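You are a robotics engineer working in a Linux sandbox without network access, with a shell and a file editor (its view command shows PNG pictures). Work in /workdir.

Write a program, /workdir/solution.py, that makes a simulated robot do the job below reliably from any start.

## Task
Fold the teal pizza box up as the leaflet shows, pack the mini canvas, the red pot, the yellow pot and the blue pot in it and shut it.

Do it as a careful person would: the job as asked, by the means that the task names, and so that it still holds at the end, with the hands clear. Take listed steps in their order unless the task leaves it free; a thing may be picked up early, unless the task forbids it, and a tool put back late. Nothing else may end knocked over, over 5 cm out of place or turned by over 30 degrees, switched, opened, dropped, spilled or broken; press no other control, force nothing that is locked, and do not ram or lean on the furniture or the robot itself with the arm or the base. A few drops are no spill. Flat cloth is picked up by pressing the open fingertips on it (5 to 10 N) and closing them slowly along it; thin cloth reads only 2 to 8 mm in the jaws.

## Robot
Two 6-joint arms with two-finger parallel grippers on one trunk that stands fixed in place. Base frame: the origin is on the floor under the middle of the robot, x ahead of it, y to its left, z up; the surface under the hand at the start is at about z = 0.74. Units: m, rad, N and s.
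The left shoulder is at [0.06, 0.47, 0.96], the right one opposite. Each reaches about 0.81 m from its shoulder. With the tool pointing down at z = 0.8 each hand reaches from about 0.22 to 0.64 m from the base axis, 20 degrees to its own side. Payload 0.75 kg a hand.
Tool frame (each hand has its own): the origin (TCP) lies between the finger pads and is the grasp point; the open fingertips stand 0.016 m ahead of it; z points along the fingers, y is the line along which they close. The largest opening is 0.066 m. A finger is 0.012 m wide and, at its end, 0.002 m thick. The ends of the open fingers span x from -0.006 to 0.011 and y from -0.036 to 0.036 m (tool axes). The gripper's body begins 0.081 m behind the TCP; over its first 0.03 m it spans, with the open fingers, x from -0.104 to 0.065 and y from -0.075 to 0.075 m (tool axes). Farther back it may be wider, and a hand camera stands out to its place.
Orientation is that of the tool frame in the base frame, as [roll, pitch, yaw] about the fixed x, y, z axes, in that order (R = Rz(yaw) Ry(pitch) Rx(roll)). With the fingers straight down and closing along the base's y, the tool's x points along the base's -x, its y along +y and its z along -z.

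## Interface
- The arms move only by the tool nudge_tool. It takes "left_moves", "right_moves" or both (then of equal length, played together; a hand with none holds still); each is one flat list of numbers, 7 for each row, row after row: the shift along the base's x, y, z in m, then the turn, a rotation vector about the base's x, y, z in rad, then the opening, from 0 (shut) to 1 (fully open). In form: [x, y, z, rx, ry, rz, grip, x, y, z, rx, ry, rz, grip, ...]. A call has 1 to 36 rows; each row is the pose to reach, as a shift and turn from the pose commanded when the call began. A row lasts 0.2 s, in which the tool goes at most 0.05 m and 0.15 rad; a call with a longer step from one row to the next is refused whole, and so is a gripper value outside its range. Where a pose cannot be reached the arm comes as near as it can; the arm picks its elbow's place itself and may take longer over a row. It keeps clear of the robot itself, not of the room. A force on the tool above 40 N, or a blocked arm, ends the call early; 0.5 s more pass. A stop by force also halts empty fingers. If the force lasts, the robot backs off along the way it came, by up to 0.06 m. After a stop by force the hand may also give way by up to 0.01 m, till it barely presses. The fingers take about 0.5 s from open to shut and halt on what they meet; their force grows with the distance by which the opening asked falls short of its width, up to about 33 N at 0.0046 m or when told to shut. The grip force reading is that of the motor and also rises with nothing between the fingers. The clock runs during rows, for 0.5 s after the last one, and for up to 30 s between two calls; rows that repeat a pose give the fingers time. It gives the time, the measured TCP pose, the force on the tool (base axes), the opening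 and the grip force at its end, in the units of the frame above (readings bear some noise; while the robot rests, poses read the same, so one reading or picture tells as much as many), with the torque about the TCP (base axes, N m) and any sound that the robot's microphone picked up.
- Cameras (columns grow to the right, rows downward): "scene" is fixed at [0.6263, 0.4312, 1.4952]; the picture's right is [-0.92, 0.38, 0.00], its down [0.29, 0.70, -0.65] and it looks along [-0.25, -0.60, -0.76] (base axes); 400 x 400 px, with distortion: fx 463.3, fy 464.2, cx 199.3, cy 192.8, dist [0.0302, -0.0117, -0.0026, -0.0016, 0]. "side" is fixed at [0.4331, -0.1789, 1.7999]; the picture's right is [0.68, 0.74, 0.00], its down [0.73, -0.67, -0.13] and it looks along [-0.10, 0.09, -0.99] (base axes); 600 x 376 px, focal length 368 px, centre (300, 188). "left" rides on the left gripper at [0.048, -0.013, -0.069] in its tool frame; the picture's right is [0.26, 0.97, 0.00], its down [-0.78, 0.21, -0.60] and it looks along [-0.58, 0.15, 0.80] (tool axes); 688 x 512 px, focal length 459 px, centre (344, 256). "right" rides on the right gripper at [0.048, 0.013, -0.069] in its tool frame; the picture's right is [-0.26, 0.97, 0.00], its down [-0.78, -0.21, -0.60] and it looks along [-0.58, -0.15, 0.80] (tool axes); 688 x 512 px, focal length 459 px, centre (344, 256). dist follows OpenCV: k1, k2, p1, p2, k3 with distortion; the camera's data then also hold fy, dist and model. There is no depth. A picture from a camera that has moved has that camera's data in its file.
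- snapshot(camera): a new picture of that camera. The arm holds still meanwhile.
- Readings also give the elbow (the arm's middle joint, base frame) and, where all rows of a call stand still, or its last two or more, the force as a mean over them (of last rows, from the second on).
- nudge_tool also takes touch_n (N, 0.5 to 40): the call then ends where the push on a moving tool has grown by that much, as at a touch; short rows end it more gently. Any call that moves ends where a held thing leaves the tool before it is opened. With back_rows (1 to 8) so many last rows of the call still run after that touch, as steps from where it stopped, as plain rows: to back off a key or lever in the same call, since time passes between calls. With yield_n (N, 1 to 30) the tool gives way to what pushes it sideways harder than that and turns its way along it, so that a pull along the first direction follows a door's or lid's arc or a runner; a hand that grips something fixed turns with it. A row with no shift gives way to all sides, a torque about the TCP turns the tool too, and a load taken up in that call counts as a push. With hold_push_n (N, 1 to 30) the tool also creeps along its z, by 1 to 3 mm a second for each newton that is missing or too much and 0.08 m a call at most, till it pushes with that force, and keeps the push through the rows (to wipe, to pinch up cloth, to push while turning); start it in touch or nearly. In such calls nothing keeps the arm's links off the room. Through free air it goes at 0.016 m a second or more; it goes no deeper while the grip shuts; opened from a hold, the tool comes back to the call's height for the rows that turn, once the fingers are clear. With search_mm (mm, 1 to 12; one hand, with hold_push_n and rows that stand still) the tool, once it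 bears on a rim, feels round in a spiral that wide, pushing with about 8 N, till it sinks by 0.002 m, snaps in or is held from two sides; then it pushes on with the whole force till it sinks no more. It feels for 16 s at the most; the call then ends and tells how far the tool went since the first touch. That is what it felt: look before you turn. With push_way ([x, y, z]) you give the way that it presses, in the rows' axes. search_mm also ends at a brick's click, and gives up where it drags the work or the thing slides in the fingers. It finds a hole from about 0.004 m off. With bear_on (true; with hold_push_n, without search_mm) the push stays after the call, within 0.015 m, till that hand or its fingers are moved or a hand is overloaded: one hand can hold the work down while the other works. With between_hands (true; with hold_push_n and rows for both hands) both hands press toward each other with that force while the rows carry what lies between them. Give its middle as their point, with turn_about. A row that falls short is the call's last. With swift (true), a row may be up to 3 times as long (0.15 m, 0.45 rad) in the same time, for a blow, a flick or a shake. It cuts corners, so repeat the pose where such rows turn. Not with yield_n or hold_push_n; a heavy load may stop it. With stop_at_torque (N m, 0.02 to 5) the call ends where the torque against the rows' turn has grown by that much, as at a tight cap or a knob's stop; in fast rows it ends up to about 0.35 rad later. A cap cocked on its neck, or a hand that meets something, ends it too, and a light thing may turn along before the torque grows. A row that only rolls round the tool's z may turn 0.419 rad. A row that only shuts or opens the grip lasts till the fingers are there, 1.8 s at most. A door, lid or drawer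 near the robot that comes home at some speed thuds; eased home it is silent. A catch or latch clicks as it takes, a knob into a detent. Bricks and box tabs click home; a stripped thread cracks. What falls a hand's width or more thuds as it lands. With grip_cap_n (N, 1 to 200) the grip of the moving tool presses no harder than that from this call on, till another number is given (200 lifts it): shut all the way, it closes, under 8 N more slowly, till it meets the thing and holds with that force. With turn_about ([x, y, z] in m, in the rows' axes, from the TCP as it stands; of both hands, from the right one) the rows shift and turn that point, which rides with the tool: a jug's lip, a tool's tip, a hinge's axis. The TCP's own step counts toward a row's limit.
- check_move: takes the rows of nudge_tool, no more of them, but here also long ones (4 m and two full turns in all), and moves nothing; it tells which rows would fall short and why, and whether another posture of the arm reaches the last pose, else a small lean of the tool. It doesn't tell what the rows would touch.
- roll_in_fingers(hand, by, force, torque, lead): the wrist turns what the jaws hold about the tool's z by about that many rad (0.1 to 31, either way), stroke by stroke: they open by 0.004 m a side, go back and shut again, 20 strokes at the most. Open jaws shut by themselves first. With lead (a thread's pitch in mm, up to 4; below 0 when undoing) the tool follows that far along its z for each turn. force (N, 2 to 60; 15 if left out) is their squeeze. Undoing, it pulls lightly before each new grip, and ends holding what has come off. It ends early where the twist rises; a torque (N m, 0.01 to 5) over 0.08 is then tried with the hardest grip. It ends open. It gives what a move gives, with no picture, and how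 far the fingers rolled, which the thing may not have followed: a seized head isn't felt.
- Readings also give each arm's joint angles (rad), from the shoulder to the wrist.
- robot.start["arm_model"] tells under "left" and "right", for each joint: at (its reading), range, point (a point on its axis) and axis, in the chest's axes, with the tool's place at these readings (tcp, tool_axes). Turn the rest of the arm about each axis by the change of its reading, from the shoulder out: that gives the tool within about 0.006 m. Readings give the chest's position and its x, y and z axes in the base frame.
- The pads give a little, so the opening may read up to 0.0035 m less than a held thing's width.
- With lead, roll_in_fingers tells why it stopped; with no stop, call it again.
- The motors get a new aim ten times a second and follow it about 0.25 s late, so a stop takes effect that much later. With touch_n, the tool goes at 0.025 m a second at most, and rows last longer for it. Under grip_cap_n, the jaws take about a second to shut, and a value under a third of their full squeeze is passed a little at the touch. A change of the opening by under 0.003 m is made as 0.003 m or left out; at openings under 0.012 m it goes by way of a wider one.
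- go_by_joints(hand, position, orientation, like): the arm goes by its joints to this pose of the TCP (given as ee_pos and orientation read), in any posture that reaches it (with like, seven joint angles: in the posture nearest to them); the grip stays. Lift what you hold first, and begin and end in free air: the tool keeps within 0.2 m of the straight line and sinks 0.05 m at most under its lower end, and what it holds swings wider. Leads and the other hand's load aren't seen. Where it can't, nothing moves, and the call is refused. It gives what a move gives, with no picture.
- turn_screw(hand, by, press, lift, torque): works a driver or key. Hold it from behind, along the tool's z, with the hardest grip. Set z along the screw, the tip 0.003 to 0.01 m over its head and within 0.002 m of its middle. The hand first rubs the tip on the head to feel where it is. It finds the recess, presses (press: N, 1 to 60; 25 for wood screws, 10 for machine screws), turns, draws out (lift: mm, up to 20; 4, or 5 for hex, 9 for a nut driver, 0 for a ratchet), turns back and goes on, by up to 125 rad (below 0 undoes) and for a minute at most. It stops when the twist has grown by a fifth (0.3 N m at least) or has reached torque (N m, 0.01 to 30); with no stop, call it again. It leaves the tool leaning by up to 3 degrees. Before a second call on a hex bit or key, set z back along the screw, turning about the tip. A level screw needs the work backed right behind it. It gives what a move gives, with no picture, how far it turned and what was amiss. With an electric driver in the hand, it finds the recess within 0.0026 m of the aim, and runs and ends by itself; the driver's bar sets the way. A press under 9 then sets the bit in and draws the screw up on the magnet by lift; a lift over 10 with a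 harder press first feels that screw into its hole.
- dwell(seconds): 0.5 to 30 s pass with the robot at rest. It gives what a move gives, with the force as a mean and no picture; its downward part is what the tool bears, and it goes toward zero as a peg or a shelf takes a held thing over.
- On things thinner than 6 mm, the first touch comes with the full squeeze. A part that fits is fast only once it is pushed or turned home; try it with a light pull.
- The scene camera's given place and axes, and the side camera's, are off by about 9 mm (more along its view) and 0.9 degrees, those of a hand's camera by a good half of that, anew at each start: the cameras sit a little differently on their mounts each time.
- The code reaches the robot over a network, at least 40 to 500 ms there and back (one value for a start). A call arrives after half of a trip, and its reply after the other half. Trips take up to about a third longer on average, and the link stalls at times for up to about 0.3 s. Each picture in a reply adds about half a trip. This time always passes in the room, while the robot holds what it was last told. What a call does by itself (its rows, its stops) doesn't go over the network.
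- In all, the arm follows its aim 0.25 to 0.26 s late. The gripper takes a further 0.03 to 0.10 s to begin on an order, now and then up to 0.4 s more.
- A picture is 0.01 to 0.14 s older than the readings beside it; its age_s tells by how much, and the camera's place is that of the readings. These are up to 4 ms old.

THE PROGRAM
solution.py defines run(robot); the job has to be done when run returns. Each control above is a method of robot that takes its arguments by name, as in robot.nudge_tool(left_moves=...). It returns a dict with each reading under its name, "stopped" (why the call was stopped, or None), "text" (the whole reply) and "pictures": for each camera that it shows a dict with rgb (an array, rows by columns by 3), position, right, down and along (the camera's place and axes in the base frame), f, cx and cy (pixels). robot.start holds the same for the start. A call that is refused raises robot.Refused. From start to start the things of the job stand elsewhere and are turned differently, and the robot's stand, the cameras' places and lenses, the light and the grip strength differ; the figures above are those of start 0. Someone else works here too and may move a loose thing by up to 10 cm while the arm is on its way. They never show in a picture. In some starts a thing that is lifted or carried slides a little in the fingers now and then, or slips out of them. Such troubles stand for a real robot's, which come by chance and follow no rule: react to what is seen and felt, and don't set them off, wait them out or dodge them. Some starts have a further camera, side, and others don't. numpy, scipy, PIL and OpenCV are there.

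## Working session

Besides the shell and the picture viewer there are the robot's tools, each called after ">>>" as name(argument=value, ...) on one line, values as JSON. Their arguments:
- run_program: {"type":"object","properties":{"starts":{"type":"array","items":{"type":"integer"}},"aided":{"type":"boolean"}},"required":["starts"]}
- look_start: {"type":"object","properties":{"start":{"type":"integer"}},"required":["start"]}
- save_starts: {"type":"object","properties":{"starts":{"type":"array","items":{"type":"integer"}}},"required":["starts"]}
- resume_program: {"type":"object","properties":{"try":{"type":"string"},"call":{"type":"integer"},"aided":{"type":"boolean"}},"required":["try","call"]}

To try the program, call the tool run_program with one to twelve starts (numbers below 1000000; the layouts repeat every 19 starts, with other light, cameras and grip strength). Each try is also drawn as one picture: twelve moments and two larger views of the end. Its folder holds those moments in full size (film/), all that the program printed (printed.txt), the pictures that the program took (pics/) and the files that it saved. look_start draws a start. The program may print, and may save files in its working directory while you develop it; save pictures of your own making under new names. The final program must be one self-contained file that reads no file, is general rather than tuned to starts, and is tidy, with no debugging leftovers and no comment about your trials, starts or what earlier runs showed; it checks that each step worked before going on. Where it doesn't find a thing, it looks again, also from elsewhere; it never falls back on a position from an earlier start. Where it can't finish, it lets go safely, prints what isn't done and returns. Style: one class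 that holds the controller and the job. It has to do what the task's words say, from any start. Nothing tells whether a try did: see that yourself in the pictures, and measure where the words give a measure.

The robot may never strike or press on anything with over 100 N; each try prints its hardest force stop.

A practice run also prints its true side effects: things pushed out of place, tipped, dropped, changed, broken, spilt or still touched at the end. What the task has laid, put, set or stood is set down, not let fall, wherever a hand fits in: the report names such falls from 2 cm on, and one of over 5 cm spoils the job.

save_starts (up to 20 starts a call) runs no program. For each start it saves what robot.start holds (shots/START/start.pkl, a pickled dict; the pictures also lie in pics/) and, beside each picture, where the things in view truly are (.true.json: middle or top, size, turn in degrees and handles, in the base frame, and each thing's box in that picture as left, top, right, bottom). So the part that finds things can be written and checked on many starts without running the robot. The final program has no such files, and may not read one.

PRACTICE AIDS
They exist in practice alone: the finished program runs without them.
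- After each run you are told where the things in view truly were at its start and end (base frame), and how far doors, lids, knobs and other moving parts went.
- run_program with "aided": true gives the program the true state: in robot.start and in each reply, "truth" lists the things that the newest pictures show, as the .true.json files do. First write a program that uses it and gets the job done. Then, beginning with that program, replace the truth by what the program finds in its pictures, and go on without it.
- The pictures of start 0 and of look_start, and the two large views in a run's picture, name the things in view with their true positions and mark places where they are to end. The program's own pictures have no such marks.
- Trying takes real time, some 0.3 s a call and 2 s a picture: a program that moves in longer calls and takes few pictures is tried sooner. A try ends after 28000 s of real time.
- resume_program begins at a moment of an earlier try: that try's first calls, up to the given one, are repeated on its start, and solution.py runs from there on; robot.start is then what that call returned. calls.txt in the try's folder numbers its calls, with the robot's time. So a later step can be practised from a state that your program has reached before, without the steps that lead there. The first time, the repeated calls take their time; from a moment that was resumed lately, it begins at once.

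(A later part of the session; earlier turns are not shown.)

View /workdir/v/a.png

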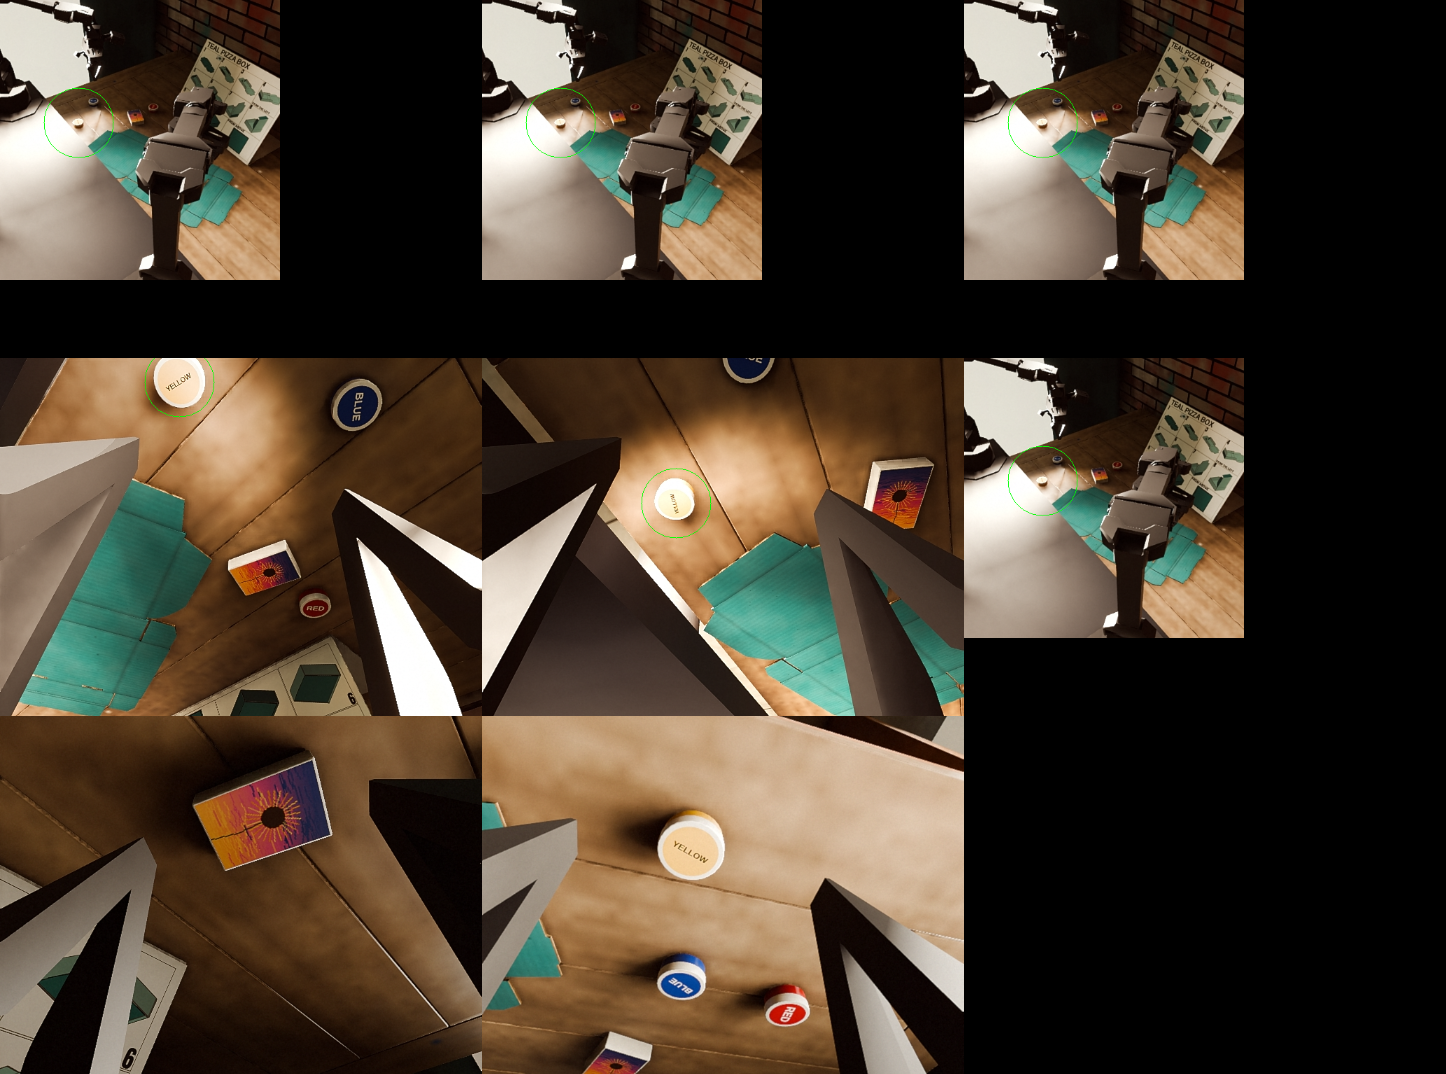

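```bash
cd /workdir; wc -l src/*.py job.py jd.py
```

```text
   462 src/a_head.py
   236 src/b_ctrl.py
   276 src/c_see.py
   141 src/d_look.py
   189 src/e_things.py
   414 src/f_fold.py
   132 src/g_end.py
  1850 job.py
    85 jd.py
  3785 total
```

```bash
cd /workdir; cat src/a_head.py
```

```text
"""Fold a pizza box from its flat blank, pack a canvas and three pots in it and shut it.

Lengths are in mm, forces in N and angles in degrees; only the arms' joint angles are in rad.
Poses are 4 x 4 matrices. The box frame lies under the middle of the base panel, with y toward
the lid. The tip frame has the tool's axes and lies midway between the ends of the fingers.

One Kalman filter holds the errors of the arms and cameras, the pose of the box and the angles
of its creases. Every picture updates it by fitting the edges of a jointed model of the blank.
"""
import re
from collections import namedtuple
from contextlib import suppress
from functools import partial
from types import SimpleNamespace

import cv2
import numpy as np
from scipy.spatial.distance import cdist
from scipy.spatial.transform import Rotation

X, Y, Z = np.eye(3)
TABLE = 740.0


# ------------------------------------------------------------------------------- geometry

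def shift(vector):
    """Translation by a vector, or by each of an array of vectors."""
    vector = np.asarray(vector, float)
    pose = np.tile(np.eye(4), vector.shape[:-1] + (1, 1))
    pose[..., :3, 3] = vector
    return pose


def spin(axis, angle=1.0):
    """Rotation about an axis by an angle, or by a rotation vector; takes arrays too."""
    vector = np.asarray(angle, float)[..., None] * axis
    pose = shift(np.zeros(vector.shape))
    turns = Rotation.from_rotvec(vector.reshape(-1, 3), degrees=True)
    pose[..., :3, :3] = turns.as_matrix().reshape(vector.shape + (3,))
    return pose


def rigid(six):
    """Pose from a shift and a rotation vector."""
    return shift(six[..., :3]) @ spin(six[..., 3:])


def about(point, axis, angle):
    """Rotation about a line through a point."""
    return shift(point) @ spin(axis, angle) @ shift(-np.asarray(point, float))


def carry(pose, points):
    """Points moved by a pose. An array of poses gives one set of points for each."""
    moved = np.asarray(points, float) @ np.swapaxes(pose[..., :3, :3], -1, -2)
    return moved + (pose[:3, 3] if pose.ndim == 2 else pose[..., None, :3, 3])


def difference(start, end):
    """Shift and rotation vector that lead from one pose to another, in the outer axes."""
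    turn = Rotation.from_matrix(end[:3, :3] @ start[:3, :3].T).as_rotvec(degrees=True)
    return end[:3, 3] - start[:3, 3], turn


def between(start, end, part):
    """The pose so far along the straight way from one pose to another."""
    offset, turn = difference(start, end)
    return shift(start[:3, 3] + offset * part) @ spin(turn, part) @ shift(-start[:3, 3]) @ start


def sin(angle):
    return np.sin(np.radians(angle))


def cos(angle):
    return np.cos(np.radians(angle))


def heading(angle):
    """Level unit vector that points this way."""
    return np.array([cos(angle), sin(angle), 0.0])


def bearing(vector):
    """The way a vector points, seen from above."""
    return np.degrees(np.arctan2(vector[1], vector[0]))


def wrap(angle):
    return (angle + 180) % 360 - 180


def length(vectors):
    return np.linalg.norm(vectors, axis=-1)


def inside(polygon, point, margin=0.0):
    """Whether a point, seen from above, lies so far inside a polygon."""
    return cv2.pointPolygonTest(np.float32(polygon), (float(point[0]), float(point[1])), True) >= margin


def laid(place):
    """Pose on the table from x, y and a turn; takes an array of places too."""
    place = np.asarray(place, float)
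    return shift(place * (1, 1, 0) + TABLE * Z) @ spin(Z, place[..., 2])


def gap(points, others):
    """Least distance between two sets of points, seen from above."""
    return cdist(np.atleast_2d(points)[:, :2], others[:, :2]).min()


def tool(look, lean=0.0, behind=0.0):
    """Fingers down, the camera looking along `look`, the wrist leaning toward `behind`."""
    return spin(np.cross(Z, heading(behind)), lean) @ spin(Z, look) @ spin(Y, 180)


def jaws(point, pointing, closing):
    """Pose of the tips at a point, from the way the fingers point and the line they close along."""
    pose = shift(point)
    pose[:3, :3] = np.c_[np.cross(closing, pointing), closing, pointing]
    return pose


# ------------------------------------------------------------------------------- the robot

SIDE = {'left': -1, 'right': 1}
OTHER = {'left': 'right', 'right': 'left'}
SHOULDER = {hand: np.array([60.0, -470.0 * side, 960.0]) for hand, side in SIDE.items()}
UPPER_ARM, ELBOW_BEND, FOREARM, WRIST_TO_TCP = 305.8, 0.1956, 300.1, 199.8
JOINT_LOW = np.array([-3.05, -1.81, 0.25, -3.05, 0.05, -3.05])
JOINT_HIGH = np.array([3.05, 1.22, 3.10, 3.05, 2.19, 3.05])
JOINT_STIFFNESS = np.array([43, 265, 227, 10, 37, 10]) * 1000.0
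OPEN = 66.0
TIP = shift((4.0, 0.0, 14.7))
CAMERA_MOUNT = {
    hand: np.array([[-0.2556 * side, -0.7757, -0.5768, 48.0],
                    [0.9668, -0.2050 * side, -0.1527 * side, 12.6 * side],
                    [0.0, -0.5968, 0.8024, -70.0],
                    [0.0, 0.0, 0.0, 1.0]]) for hand, side in SIDE.items()}
# Outline of one finger as its camera sees it, in the tip frame, y counted outward from its pad.
FINGER = np.array([(14.5, 19.5, -45), (4.8, 0.8, 0), (4.8, 0.3, 0), (-4.8, 0.3, 0), (-13.1, 0.3, -45)])

# Top and front of the beam that carries the arms and overhangs the table.
BEAM = [np.vstack([np.linspace((195, -600, 835), (195, 600, 835), 40),
                   np.linspace((x, 600, z), (x, -600, z), 40)]) for x, z in ((-200, 835), (195, 785))]
SIGHT = 28.0  # how far ahead of the fingers' line the camera sees past their ends
REST = {hand: np.array([310.0, -270.0 * side, 970.0]) for hand, side in SIDE.items()}
# Where the tips may hover: in front of the robot's beam and short of the back of the table.
AIRSPACE = [(260, 450), (540, 450), (540, -220), (350, -420), (260, -420)]

# A waypoint: pose of the tip frame, opening (None keeps it) and the wrench to exert there.
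Aim = namedtuple('Aim', 'pose opening wrench', defaults=(None, np.zeros(6)))


def arm_frames(hand, joints):
    """The frames of the six joints and of the TCP; takes an array of postures too."""
    side, q = SIDE[hand], np.moveaxis(np.degrees(joints), -1, 0)
    bend = np.degrees(ELBOW_BEND)
    frames = [shift(SHOULDER[hand]) @ spin(Z, side * q[0])]
    for link in (spin(Y, q[1] + bend), shift(UPPER_ARM * Z) @ spin(Y, q[2] - bend),
                 shift(FOREARM * Z) @ spin(Z, side * q[3]), spin(Y, q[4]), spin(Z, side * q[5]),
                 shift(WRIST_TO_TCP * Z)):
        frames.append(frames[-1] @ link)
    return frames


def arm_joints(hand, tcp):
    """The elbow-up posture for a pose of the TCP, or None if it lies too far away."""
    side = SIDE[hand]
    wrist = tcp[:3, 3] - WRIST_TO_TCP * tcp[:3, 2] - SHOULDER[hand]
    fold = (wrist @ wrist - UPPER_ARM ** 2 - FOREARM ** 2) / (2 * UPPER_ARM * FOREARM)
    if fold > 1:
        return None
    swing, elbow = np.arctan2(wrist[1], wrist[0]), np.arccos(fold)
    upper = (np.arctan2(length(wrist[:2]), wrist[2])
             - np.arctan2(FOREARM * np.sin(elbow), UPPER_ARM + FOREARM * fold))
    rest = (spin(Z, np.degrees(swing)) @ spin(Y, np.degrees(upper + elbow))).T @ tcp
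    return np.array([side * swing, upper - ELBOW_BEND, elbow + ELBOW_BEND,
                     side * np.arctan2(rest[1, 2], rest[0, 2]), np.arccos(min(rest[2, 2], 1)),
                     side * np.arctan2(rest[2, 1], -rest[2, 0])])


def joint_lag(hand, joints, wrench=np.zeros(6)):
    """How far the joints trail their command under gravity and a wrench on the TCP,
    and how much further friction holds them back."""
    frames = arm_frames(hand, joints)
    axes = np.array([frame[:3, k] for frame, k in zip(frames, (2, 1, 1, 2, 1, 2))])
    axes *= np.array([SIDE[hand], 1, 1, SIDE[hand], 1, SIDE[hand]])[:, None]
    origins = np.array([frame[:3, 3] for frame in frames[:6]])
    shoulder, elbow, wrist = origins[1:4]

    def torque(point, force):
        return (np.cross(point - origins, force) * axes).sum(1)

    weight = (torque(0.3 * shoulder + 0.7 * elbow, -7.8 * Z) * (np.arange(6) <= 1)
              + torque((elbow + wrist) / 2, -6.9 * Z) * (np.arange(6) <= 2)
              + torque(wrist + 80 * frames[5][:3, 2], -7.8 * Z)) / 1000
    sag = (np.array([0, 3.9, 0, 0, 0.5, 0]) + np.array([0, 2.3, 2.9, 14, 17, 0]) * weight) / 1000
    give = (torque(frames[6][:3, 3], wrench[:3]) + axes @ wrench[3:]) / JOINT_STIFFNESS
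    friction = np.array([5, 3.5 + 1.1 * abs(weight[1]), 7.5, 2.5, 2.3, 4.6]) / 1000
    return give - sag, friction


def within_hand(points, opening, margin):
    """Which of these points of the tip frame lie within a margin of the fingers or the gripper."""
    x, y, depth = np.moveaxis(points * (1, 1, -1), -1, 0)
    fingers = (depth > -margin) & (abs(x) < 6 + depth / 4 + margin) & (abs(y) < opening / 2 + 0.42 * depth + margin)
    body = (depth > 95 - margin) & (abs(x + 23) < 85 + margin) & (abs(y) < 75 + margin)
    return (fingers & (depth < 95) | body) & (depth < 260)


def finger_outline(opening, side):
    """Corners of one finger's outline in the tip frame."""
    return (FINGER + Y * opening / 2) * (1, side, 1)


# ------------------------------------------------------------------------------- the blank

# A panel turns about the line through `hinge`, lifting the edge that lies `outward` of it.
Panel = namedtuple('Panel', 'parent hinge outward outline')
HALF_CARD = 1.4
SIDE_HINGE, EAR_HINGE, END_HINGE, WALL, ROOF, WING_HINGE, LID = 86.5, 88.3, 91.5, 51.3, 6.9, 82.0, 173.1


def blank_panels():
    """The panels of the flat blank in the box frame, each after the one it hangs on."""
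    def both(half):
        return half + [(-x, y) for x, y in reversed(half)]

    panels = {
        'base': Panel(None, None, None, both([(86.5, -91.5), (86.5, 91.5)])),
        'front wall': Panel('base', -91.5 * Y, -Y, both([(87.8, -142.5), (87.8, -91.5)])),
        'wall top': Panel('front wall', -142.5 * Y, -Y, both([(83.5, -149.4), (83.5, -142.5)])),
        'inner wall': Panel('wall top', -149.4 * Y, -Y, both(
            [(30, -199), (31, -201.7), (63, -201.7), (64, -199), (81, -199), (83.4, -149.4)])),
        'back wall': Panel('base', 91.5 * Y, Y, both([(86.5, 91.5), (86.5, 142.8)])),
        'lid': Panel('back wall', 142.8 * Y, Y, both([(82.3, 142.8), (82.3, 315.9)])),
        'flap': Panel('lid', 315.9 * Y, Y, both([(77.5, 315.9), (65.5, 358)]))}
    side = [(86.5, -88.3), (137.8, -88.3), (137.8, 88.3), (86.5, 88.3)]
    ear = [(89.5, 88.3), (136, 88.3), (136, 127.5), (126, 148), (89.5, 148)]
    wing = [(82.3, 150.5), (90, 152), (100, 158.5), (108, 168), (125, 198.5), (125, 293), (82.3, 312)]
    for name, x in (('left', -1), ('right', 1)):
        panels[f'{name} side'] = Panel('base', SIDE_HINGE * x * X, x * X, np.multiply(side, (x, 1)))
        panels[f'{name} wing'] = Panel('lid', WING_HINGE * x * X, x * X, np.multiply(wing, (x, 1)))
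        for end, y in (('front', -1), ('back', 1)):
            panels[f'{name} {end} ear'] = Panel(f'{name} side', EAR_HINGE * y * Y, y * Y,
                                                np.multiply(ear, (x, y)))
    return panels


PANELS = blank_panels()
SLOTS = [np.multiply([(29, -86.5), (65.7, -86.5), (65.7, -82), (29, -82)], (x, 1)) for x in (-1, 1)]
CHART_CORNER, CHART_SCALE = np.array([-150, -215]), 4


def blank_chart():
    """Raster of the flat blank that holds each panel's number, and -1 where there is no card."""
    chart = np.full((590 * CHART_SCALE, 300 * CHART_SCALE), -1, np.int16)
    shapes = [(k, panel.outline) for k, panel in enumerate(PANELS.values())]
    for number, outline in shapes + [(-1, slot) for slot in SLOTS]:
        cv2.fillPoly(chart, [np.int32(np.round((outline - CHART_CORNER) * CHART_SCALE))], number)
    return chart


CHART = blank_chart()


def panel_at(points):
    """Number of the panel at points of the flat blank."""
    cells = np.clip((points[..., :2] - CHART_CORNER) * CHART_SCALE + 0.5, 0, np.flip(CHART.shape) - 1)
    return CHART[cells[..., 1].astype(int), cells[..., 0].astype(int)]


def blank_edges(spacing):
    """Points along all edges of the panels, with their outward normals and panel numbers."""
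    rings = [(k, np.array(panel.outline, float), 1) for k, panel in enumerate(PANELS.values())]
    rows = []
    for number, ring, sense in rings + [(0, slot, -1) for slot in SLOTS]:
        sense *= np.sign(cv2.contourArea(np.float32(ring), oriented=True))
        for start, end in zip(ring, np.roll(ring, -1, 0)):
            count = round(length(end - start) / spacing)
            normal = sense * np.cross([*(end - start), 0], Z) / length(end - start)
            rows += [(*(start + (end - start) * (k + 0.5) / count), 0, *normal, number)
                     for k in range(count)]
    rows = np.array(rows)
    points, normals = rows[:, :3], rows[:, 3:6]
    return SimpleNamespace(points=points, normals=normals, panel=rows[:, 6].astype(int),
                           cut=panel_at(points + normals) < 0)


def blank_dots(spacing):
    """An even grid of points on the flat blank, with their panel numbers."""
    x, y = np.mgrid[-135:136:spacing, -195:356:spacing].reshape(2, -1)
    points = np.c_[x, y, 0 * x].astype(float)
    points = points[panel_at(points) >= 0]
    return SimpleNamespace(points=points, panel=panel_at(points))


def blank_rings(spacing):
    """Each panel's outline with corners added, so that it can be drawn from close by."""
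    rings = []
    for panel in PANELS.values():
        ring = np.c_[panel.outline, np.zeros(len(panel.outline))]
        rings.append(np.vstack([np.linspace(start, end, int(length(end - start) / spacing) + 1, False)
                                for start, end in zip(ring, np.roll(ring, -1, 0))]))
    return rings


EDGES, DOTS, RINGS = blank_edges(4), blank_dots(15), blank_rings(40)

# Layout of the filter's state. A hand has six joint offsets, a shift of its shoulder and the
# error of its camera's mount; a fixed camera has the error of its pose. JITTER is the part of
# the error that belongs to one picture alone. BOX holds x, y, z, two tilts and the turn.
ERRORS = {'left': slice(0, 15), 'right': slice(15, 30), 'scene': slice(30, 36), 'side': slice(36, 42)}
JITTER, BOX, LEVEL = slice(42, 48), slice(48, 54), slice(50, 53)
CREASE = {name: 54 + k for k, name in enumerate(list(PANELS)[1:])}
STATE_SIZE = 54 + len(CREASE)


def box_pose(states):
    box = states[..., BOX]
    return shift(box[..., :3]) @ spin(Z, box[..., 5]) @ spin(X, box[..., 3]) @ spin(Y, box[..., 4])


def panel_poses(states):
    """For each panel, the pose that takes its middle plane from the flat blank into the room."""
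    poses = {'base': box_pose(states) @ shift(HALF_CARD * Z)}
    for name, index in CREASE.items():
        panel = PANELS[name]
        poses[name] = poses[panel.parent] @ about(panel.hinge, np.cross(panel.outward, Z),
                                                  states[..., index])
    return np.stack(list(poses.values()), -3)


def on_panels(poses, panels, points):
    """Points of the flat blank, each moved with its panel."""
    chosen = poses[..., panels, :3, :]
    return (chosen[..., :3] @ points[..., None])[..., 0] + chosen[..., 3]


def first_face(poses, eye, points):
    """How far along the line of sight to each point (1 is at the point) card is first met."""
    inverse = np.linalg.inv(poses)
    start = carry(inverse, eye[None])
    way = carry(inverse, points) - start
    far = (np.sign(start[..., 2]) * HALF_CARD - start[..., 2]) / (way[..., 2] + 1e-9)
    hit = (far > 0) & (panel_at(start + far[..., None] * way) == np.arange(len(poses))[:, None])
    return np.where(hit, far, np.inf).min(0)


# ------------------------------------------------------------------------------- pictures

def project(picture, points):
    """Pixels of points that are given in the camera's own axes."""
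    depth = np.maximum(points[..., 2], 5.0)
    x, y = points[..., 0] / depth, points[..., 1] / depth
    if 'dist' in picture:
        k1, k2, p1, p2, k3 = picture['dist']
        r2 = np.minimum(x * x + y * y, 1.0)
        gain = 1 + r2 * (k1 + r2 * (k2 + r2 * k3))
        x, y = (x * gain + 2 * p1 * x * y + p2 * (r2 + 2 * x * x),
                y * gain + 2 * p2 * x * y + p1 * (r2 + 2 * y * y))
    return np.stack([picture['f'] * x + picture['cx'],
                     picture.get('fy', picture['f']) * y + picture['cy']], -1)


def sample(image, pixels):
    """Values of an image at an array of pixels; zero outside it."""
    flat = np.float32(np.clip(pixels, -9, 9999)).reshape(-1, 2)
    padded = np.resize(flat, (len(flat) // 1000 + 1, 1000, 2))
    values = cv2.remap(image, padded, None, cv2.INTER_LINEAR).reshape(-1, *image.shape[2:])
    return values[:len(flat)].reshape(pixels.shape[:-1] + image.shape[2:])


def tealness(rgb):
    """About 0.4 on the card, 0 on grey things and below 0 on wood and on the cut edges."""
    red, green, blue = np.moveaxis(cv2.GaussianBlur(np.float32(rgb), (0, 0), 0.8), -1, 0)
    return (green - red - np.maximum(blue - 1.2 * green, 0)) / (green + red + 8)


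# The things to pack, in their order: width across the grip, height, points that cover it,
# and a pot's colour (as the logarithm of red, green and blue against its white rim).
Thing = namedtuple('Thing', 'width height points colour')
POT = np.array([radius * heading(angle) for radius in (8, 20.5) for angle in range(0, 360, 30)])
CANVAS = np.mgrid[-26:26:6j, -38:38:8j, 0:1].reshape(3, -1).T
THINGS = {'mini canvas': Thing(52, 18, CANVAS, None), 'red pot': Thing(41, 20, POT, (0, -1, -1)),
          'yellow pot': Thing(41, 20, POT, (0, -0.2, -1)), 'blue pot': Thing(41, 20, POT, (-1, -0.5, 0))}


def spot_pot(top, usable, colour):
    """Find a disc of this colour in a white ring, in a top view with 1 mm to the pixel."""
    light = np.log(cv2.GaussianBlur(top, (0, 0), 0.8) + 10)
    ways = [heading(angle)[:2] for angle in range(0, 360, 20)]
    ring, disc = (np.array([np.roll(light, np.int32(np.round(-radius * way)), (0, 1)) for way in ways])
                  for radius in (19, 15))
    tint = (disc - ring).mean(0)
    tint -= tint.mean(-1, keepdims=True)
    wanted = np.subtract(colour, np.mean(colour))
    alike = tint @ wanted / (length(tint) * length(wanted) + 0.01)
    contrast = (ring - disc)[..., np.argmin(colour)]
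    score = np.sort(contrast, 0)[2:7].mean(0) * (alike > 0.88) * usable
    peak = np.unravel_index(cv2.GaussianBlur(score, (0, 0), 1).argmax(), score.shape)
    return score[peak] / 0.18, np.array(peak), 0.0


def canvas_pattern(turn, scale):
    """The painting's purple and red tints in a top view: a sunset from orange to blue."""
    grid = np.moveaxis(np.mgrid[-50:51:scale, -50:51:scale], 0, -1)
    x, y = grid @ heading(turn)[:2], grid @ heading(turn + 90)[:2]
    knots = (-37, -22, -8, 5, 18, 37)
    tints = np.stack([np.interp(y, knots, (-0.35, -0.27, -0.03, 0.12, 0.26, 0.25)),
                      np.interp(y, knots, (0.19, 0.22, 0.33, 0.39, 0.22, -0.04))], -1)
    sun = np.interp(np.hypot(x, y - 6), (8, 11, 20), (1, 0.6, 0))[..., None]
    beyond = np.maximum(abs(x) - 25, abs(y) - 37)[..., None]
    rim = np.clip(0.5 + beyond / 2, 0, 1)
    tints = (tints * (1 - sun) + sun * (-0.24, 0.25)) * (1 - rim) + rim * (-0.15, 0.12)
    return np.float32(tints), np.float32(beyond[..., 0] < 6)


def spot_canvas(top, usable):
    """Find the painting and its turn in a top view with 1 mm to the pixel."""
    red, green, blue = np.moveaxis(cv2.GaussianBlur(top, (0, 0), 1), -1, 0)
    tints = np.stack([(blue - green) / (blue + green + 8), (red - green) / (red + green + 8)], -1)
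    tints = cv2.copyMakeBorder(tints, 50, 50, 50, 50, cv2.BORDER_REPLICATE)
    low, size, turns = np.zeros(2, int), usable.shape, np.arange(0, 360, 12)
    for scale in (2, 1):
        rows, columns = (slice(start, start + span + 100, scale) for start, span in zip(low, size))
        scores = []
        for turn in turns:
            pattern, mask = canvas_pattern(turn, scale)
            score = cv2.matchTemplate(tints[rows, columns], pattern, cv2.TM_CCOEFF_NORMED, mask=mask)
            here = usable[rows, columns][:score.shape[0], :score.shape[1]]
            scores.append(np.where(abs(score) <= 1, score, 0) * here)
        best, *cell = np.unravel_index(np.argmax(scores), np.shape(scores))
        peak, turn = low + np.array(cell) * scale, turns[best]
        low, size, turns = np.maximum(peak - 4, 0), (9, 9), turn + np.arange(-12, 13, 2)
    return np.max(scores) / 0.72, peak, turn


# ------------------------------------------------------------------------------- the workplace

# Places of the box (x, y, turn) at which both arms can do each part of the job.
FOR_SIDES, FOR_FRONT, FOR_LID, FOR_PACKING = (400, -70, 168), (370, -30, 180), (390, -10, 165), (410, 20, 165)
# The part of the room that is table however the robot stands to it.
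SURELY_TABLE = [(285, -430), (285, -12), (595, 250), (680, 165), (680, -120), (400, -430)]
# The part of it in which a hand that presses on the blank keeps off the leaflet.
PRESSABLE = [(285, -420), (285, -12), (500, 165), (570, 165), (570, -230), (390, -420)]
# Points on the small panels, where a fingertip can steer the flat blank.
HANDLES = np.array([(side * x, y, 0.0) for side in (-1, 1) for x, y in (
    (45, -175), (112, -118), (112, -60), (112, 0), (112, 60), (112, 118), (35, 117), (103, 240), (40, 336))])

FRONT_EDGE = -93 * Y
FLAP_GRIP = jaws(328 * Y, -Y, Z)
BACK_OFF, OVER_WALL = 80.0, 62.0
# Where in the box each thing goes, clear of the walls by the width of a finger.
BERTHS = {'mini canvas': (27, 30), 'red pot': (-36, 36), 'yellow pot': (-34, -38), 'blue pot': (34, -42)}


class Setback(Exception):
    """A move or a step did not go as planned; it may be tried again."""
```

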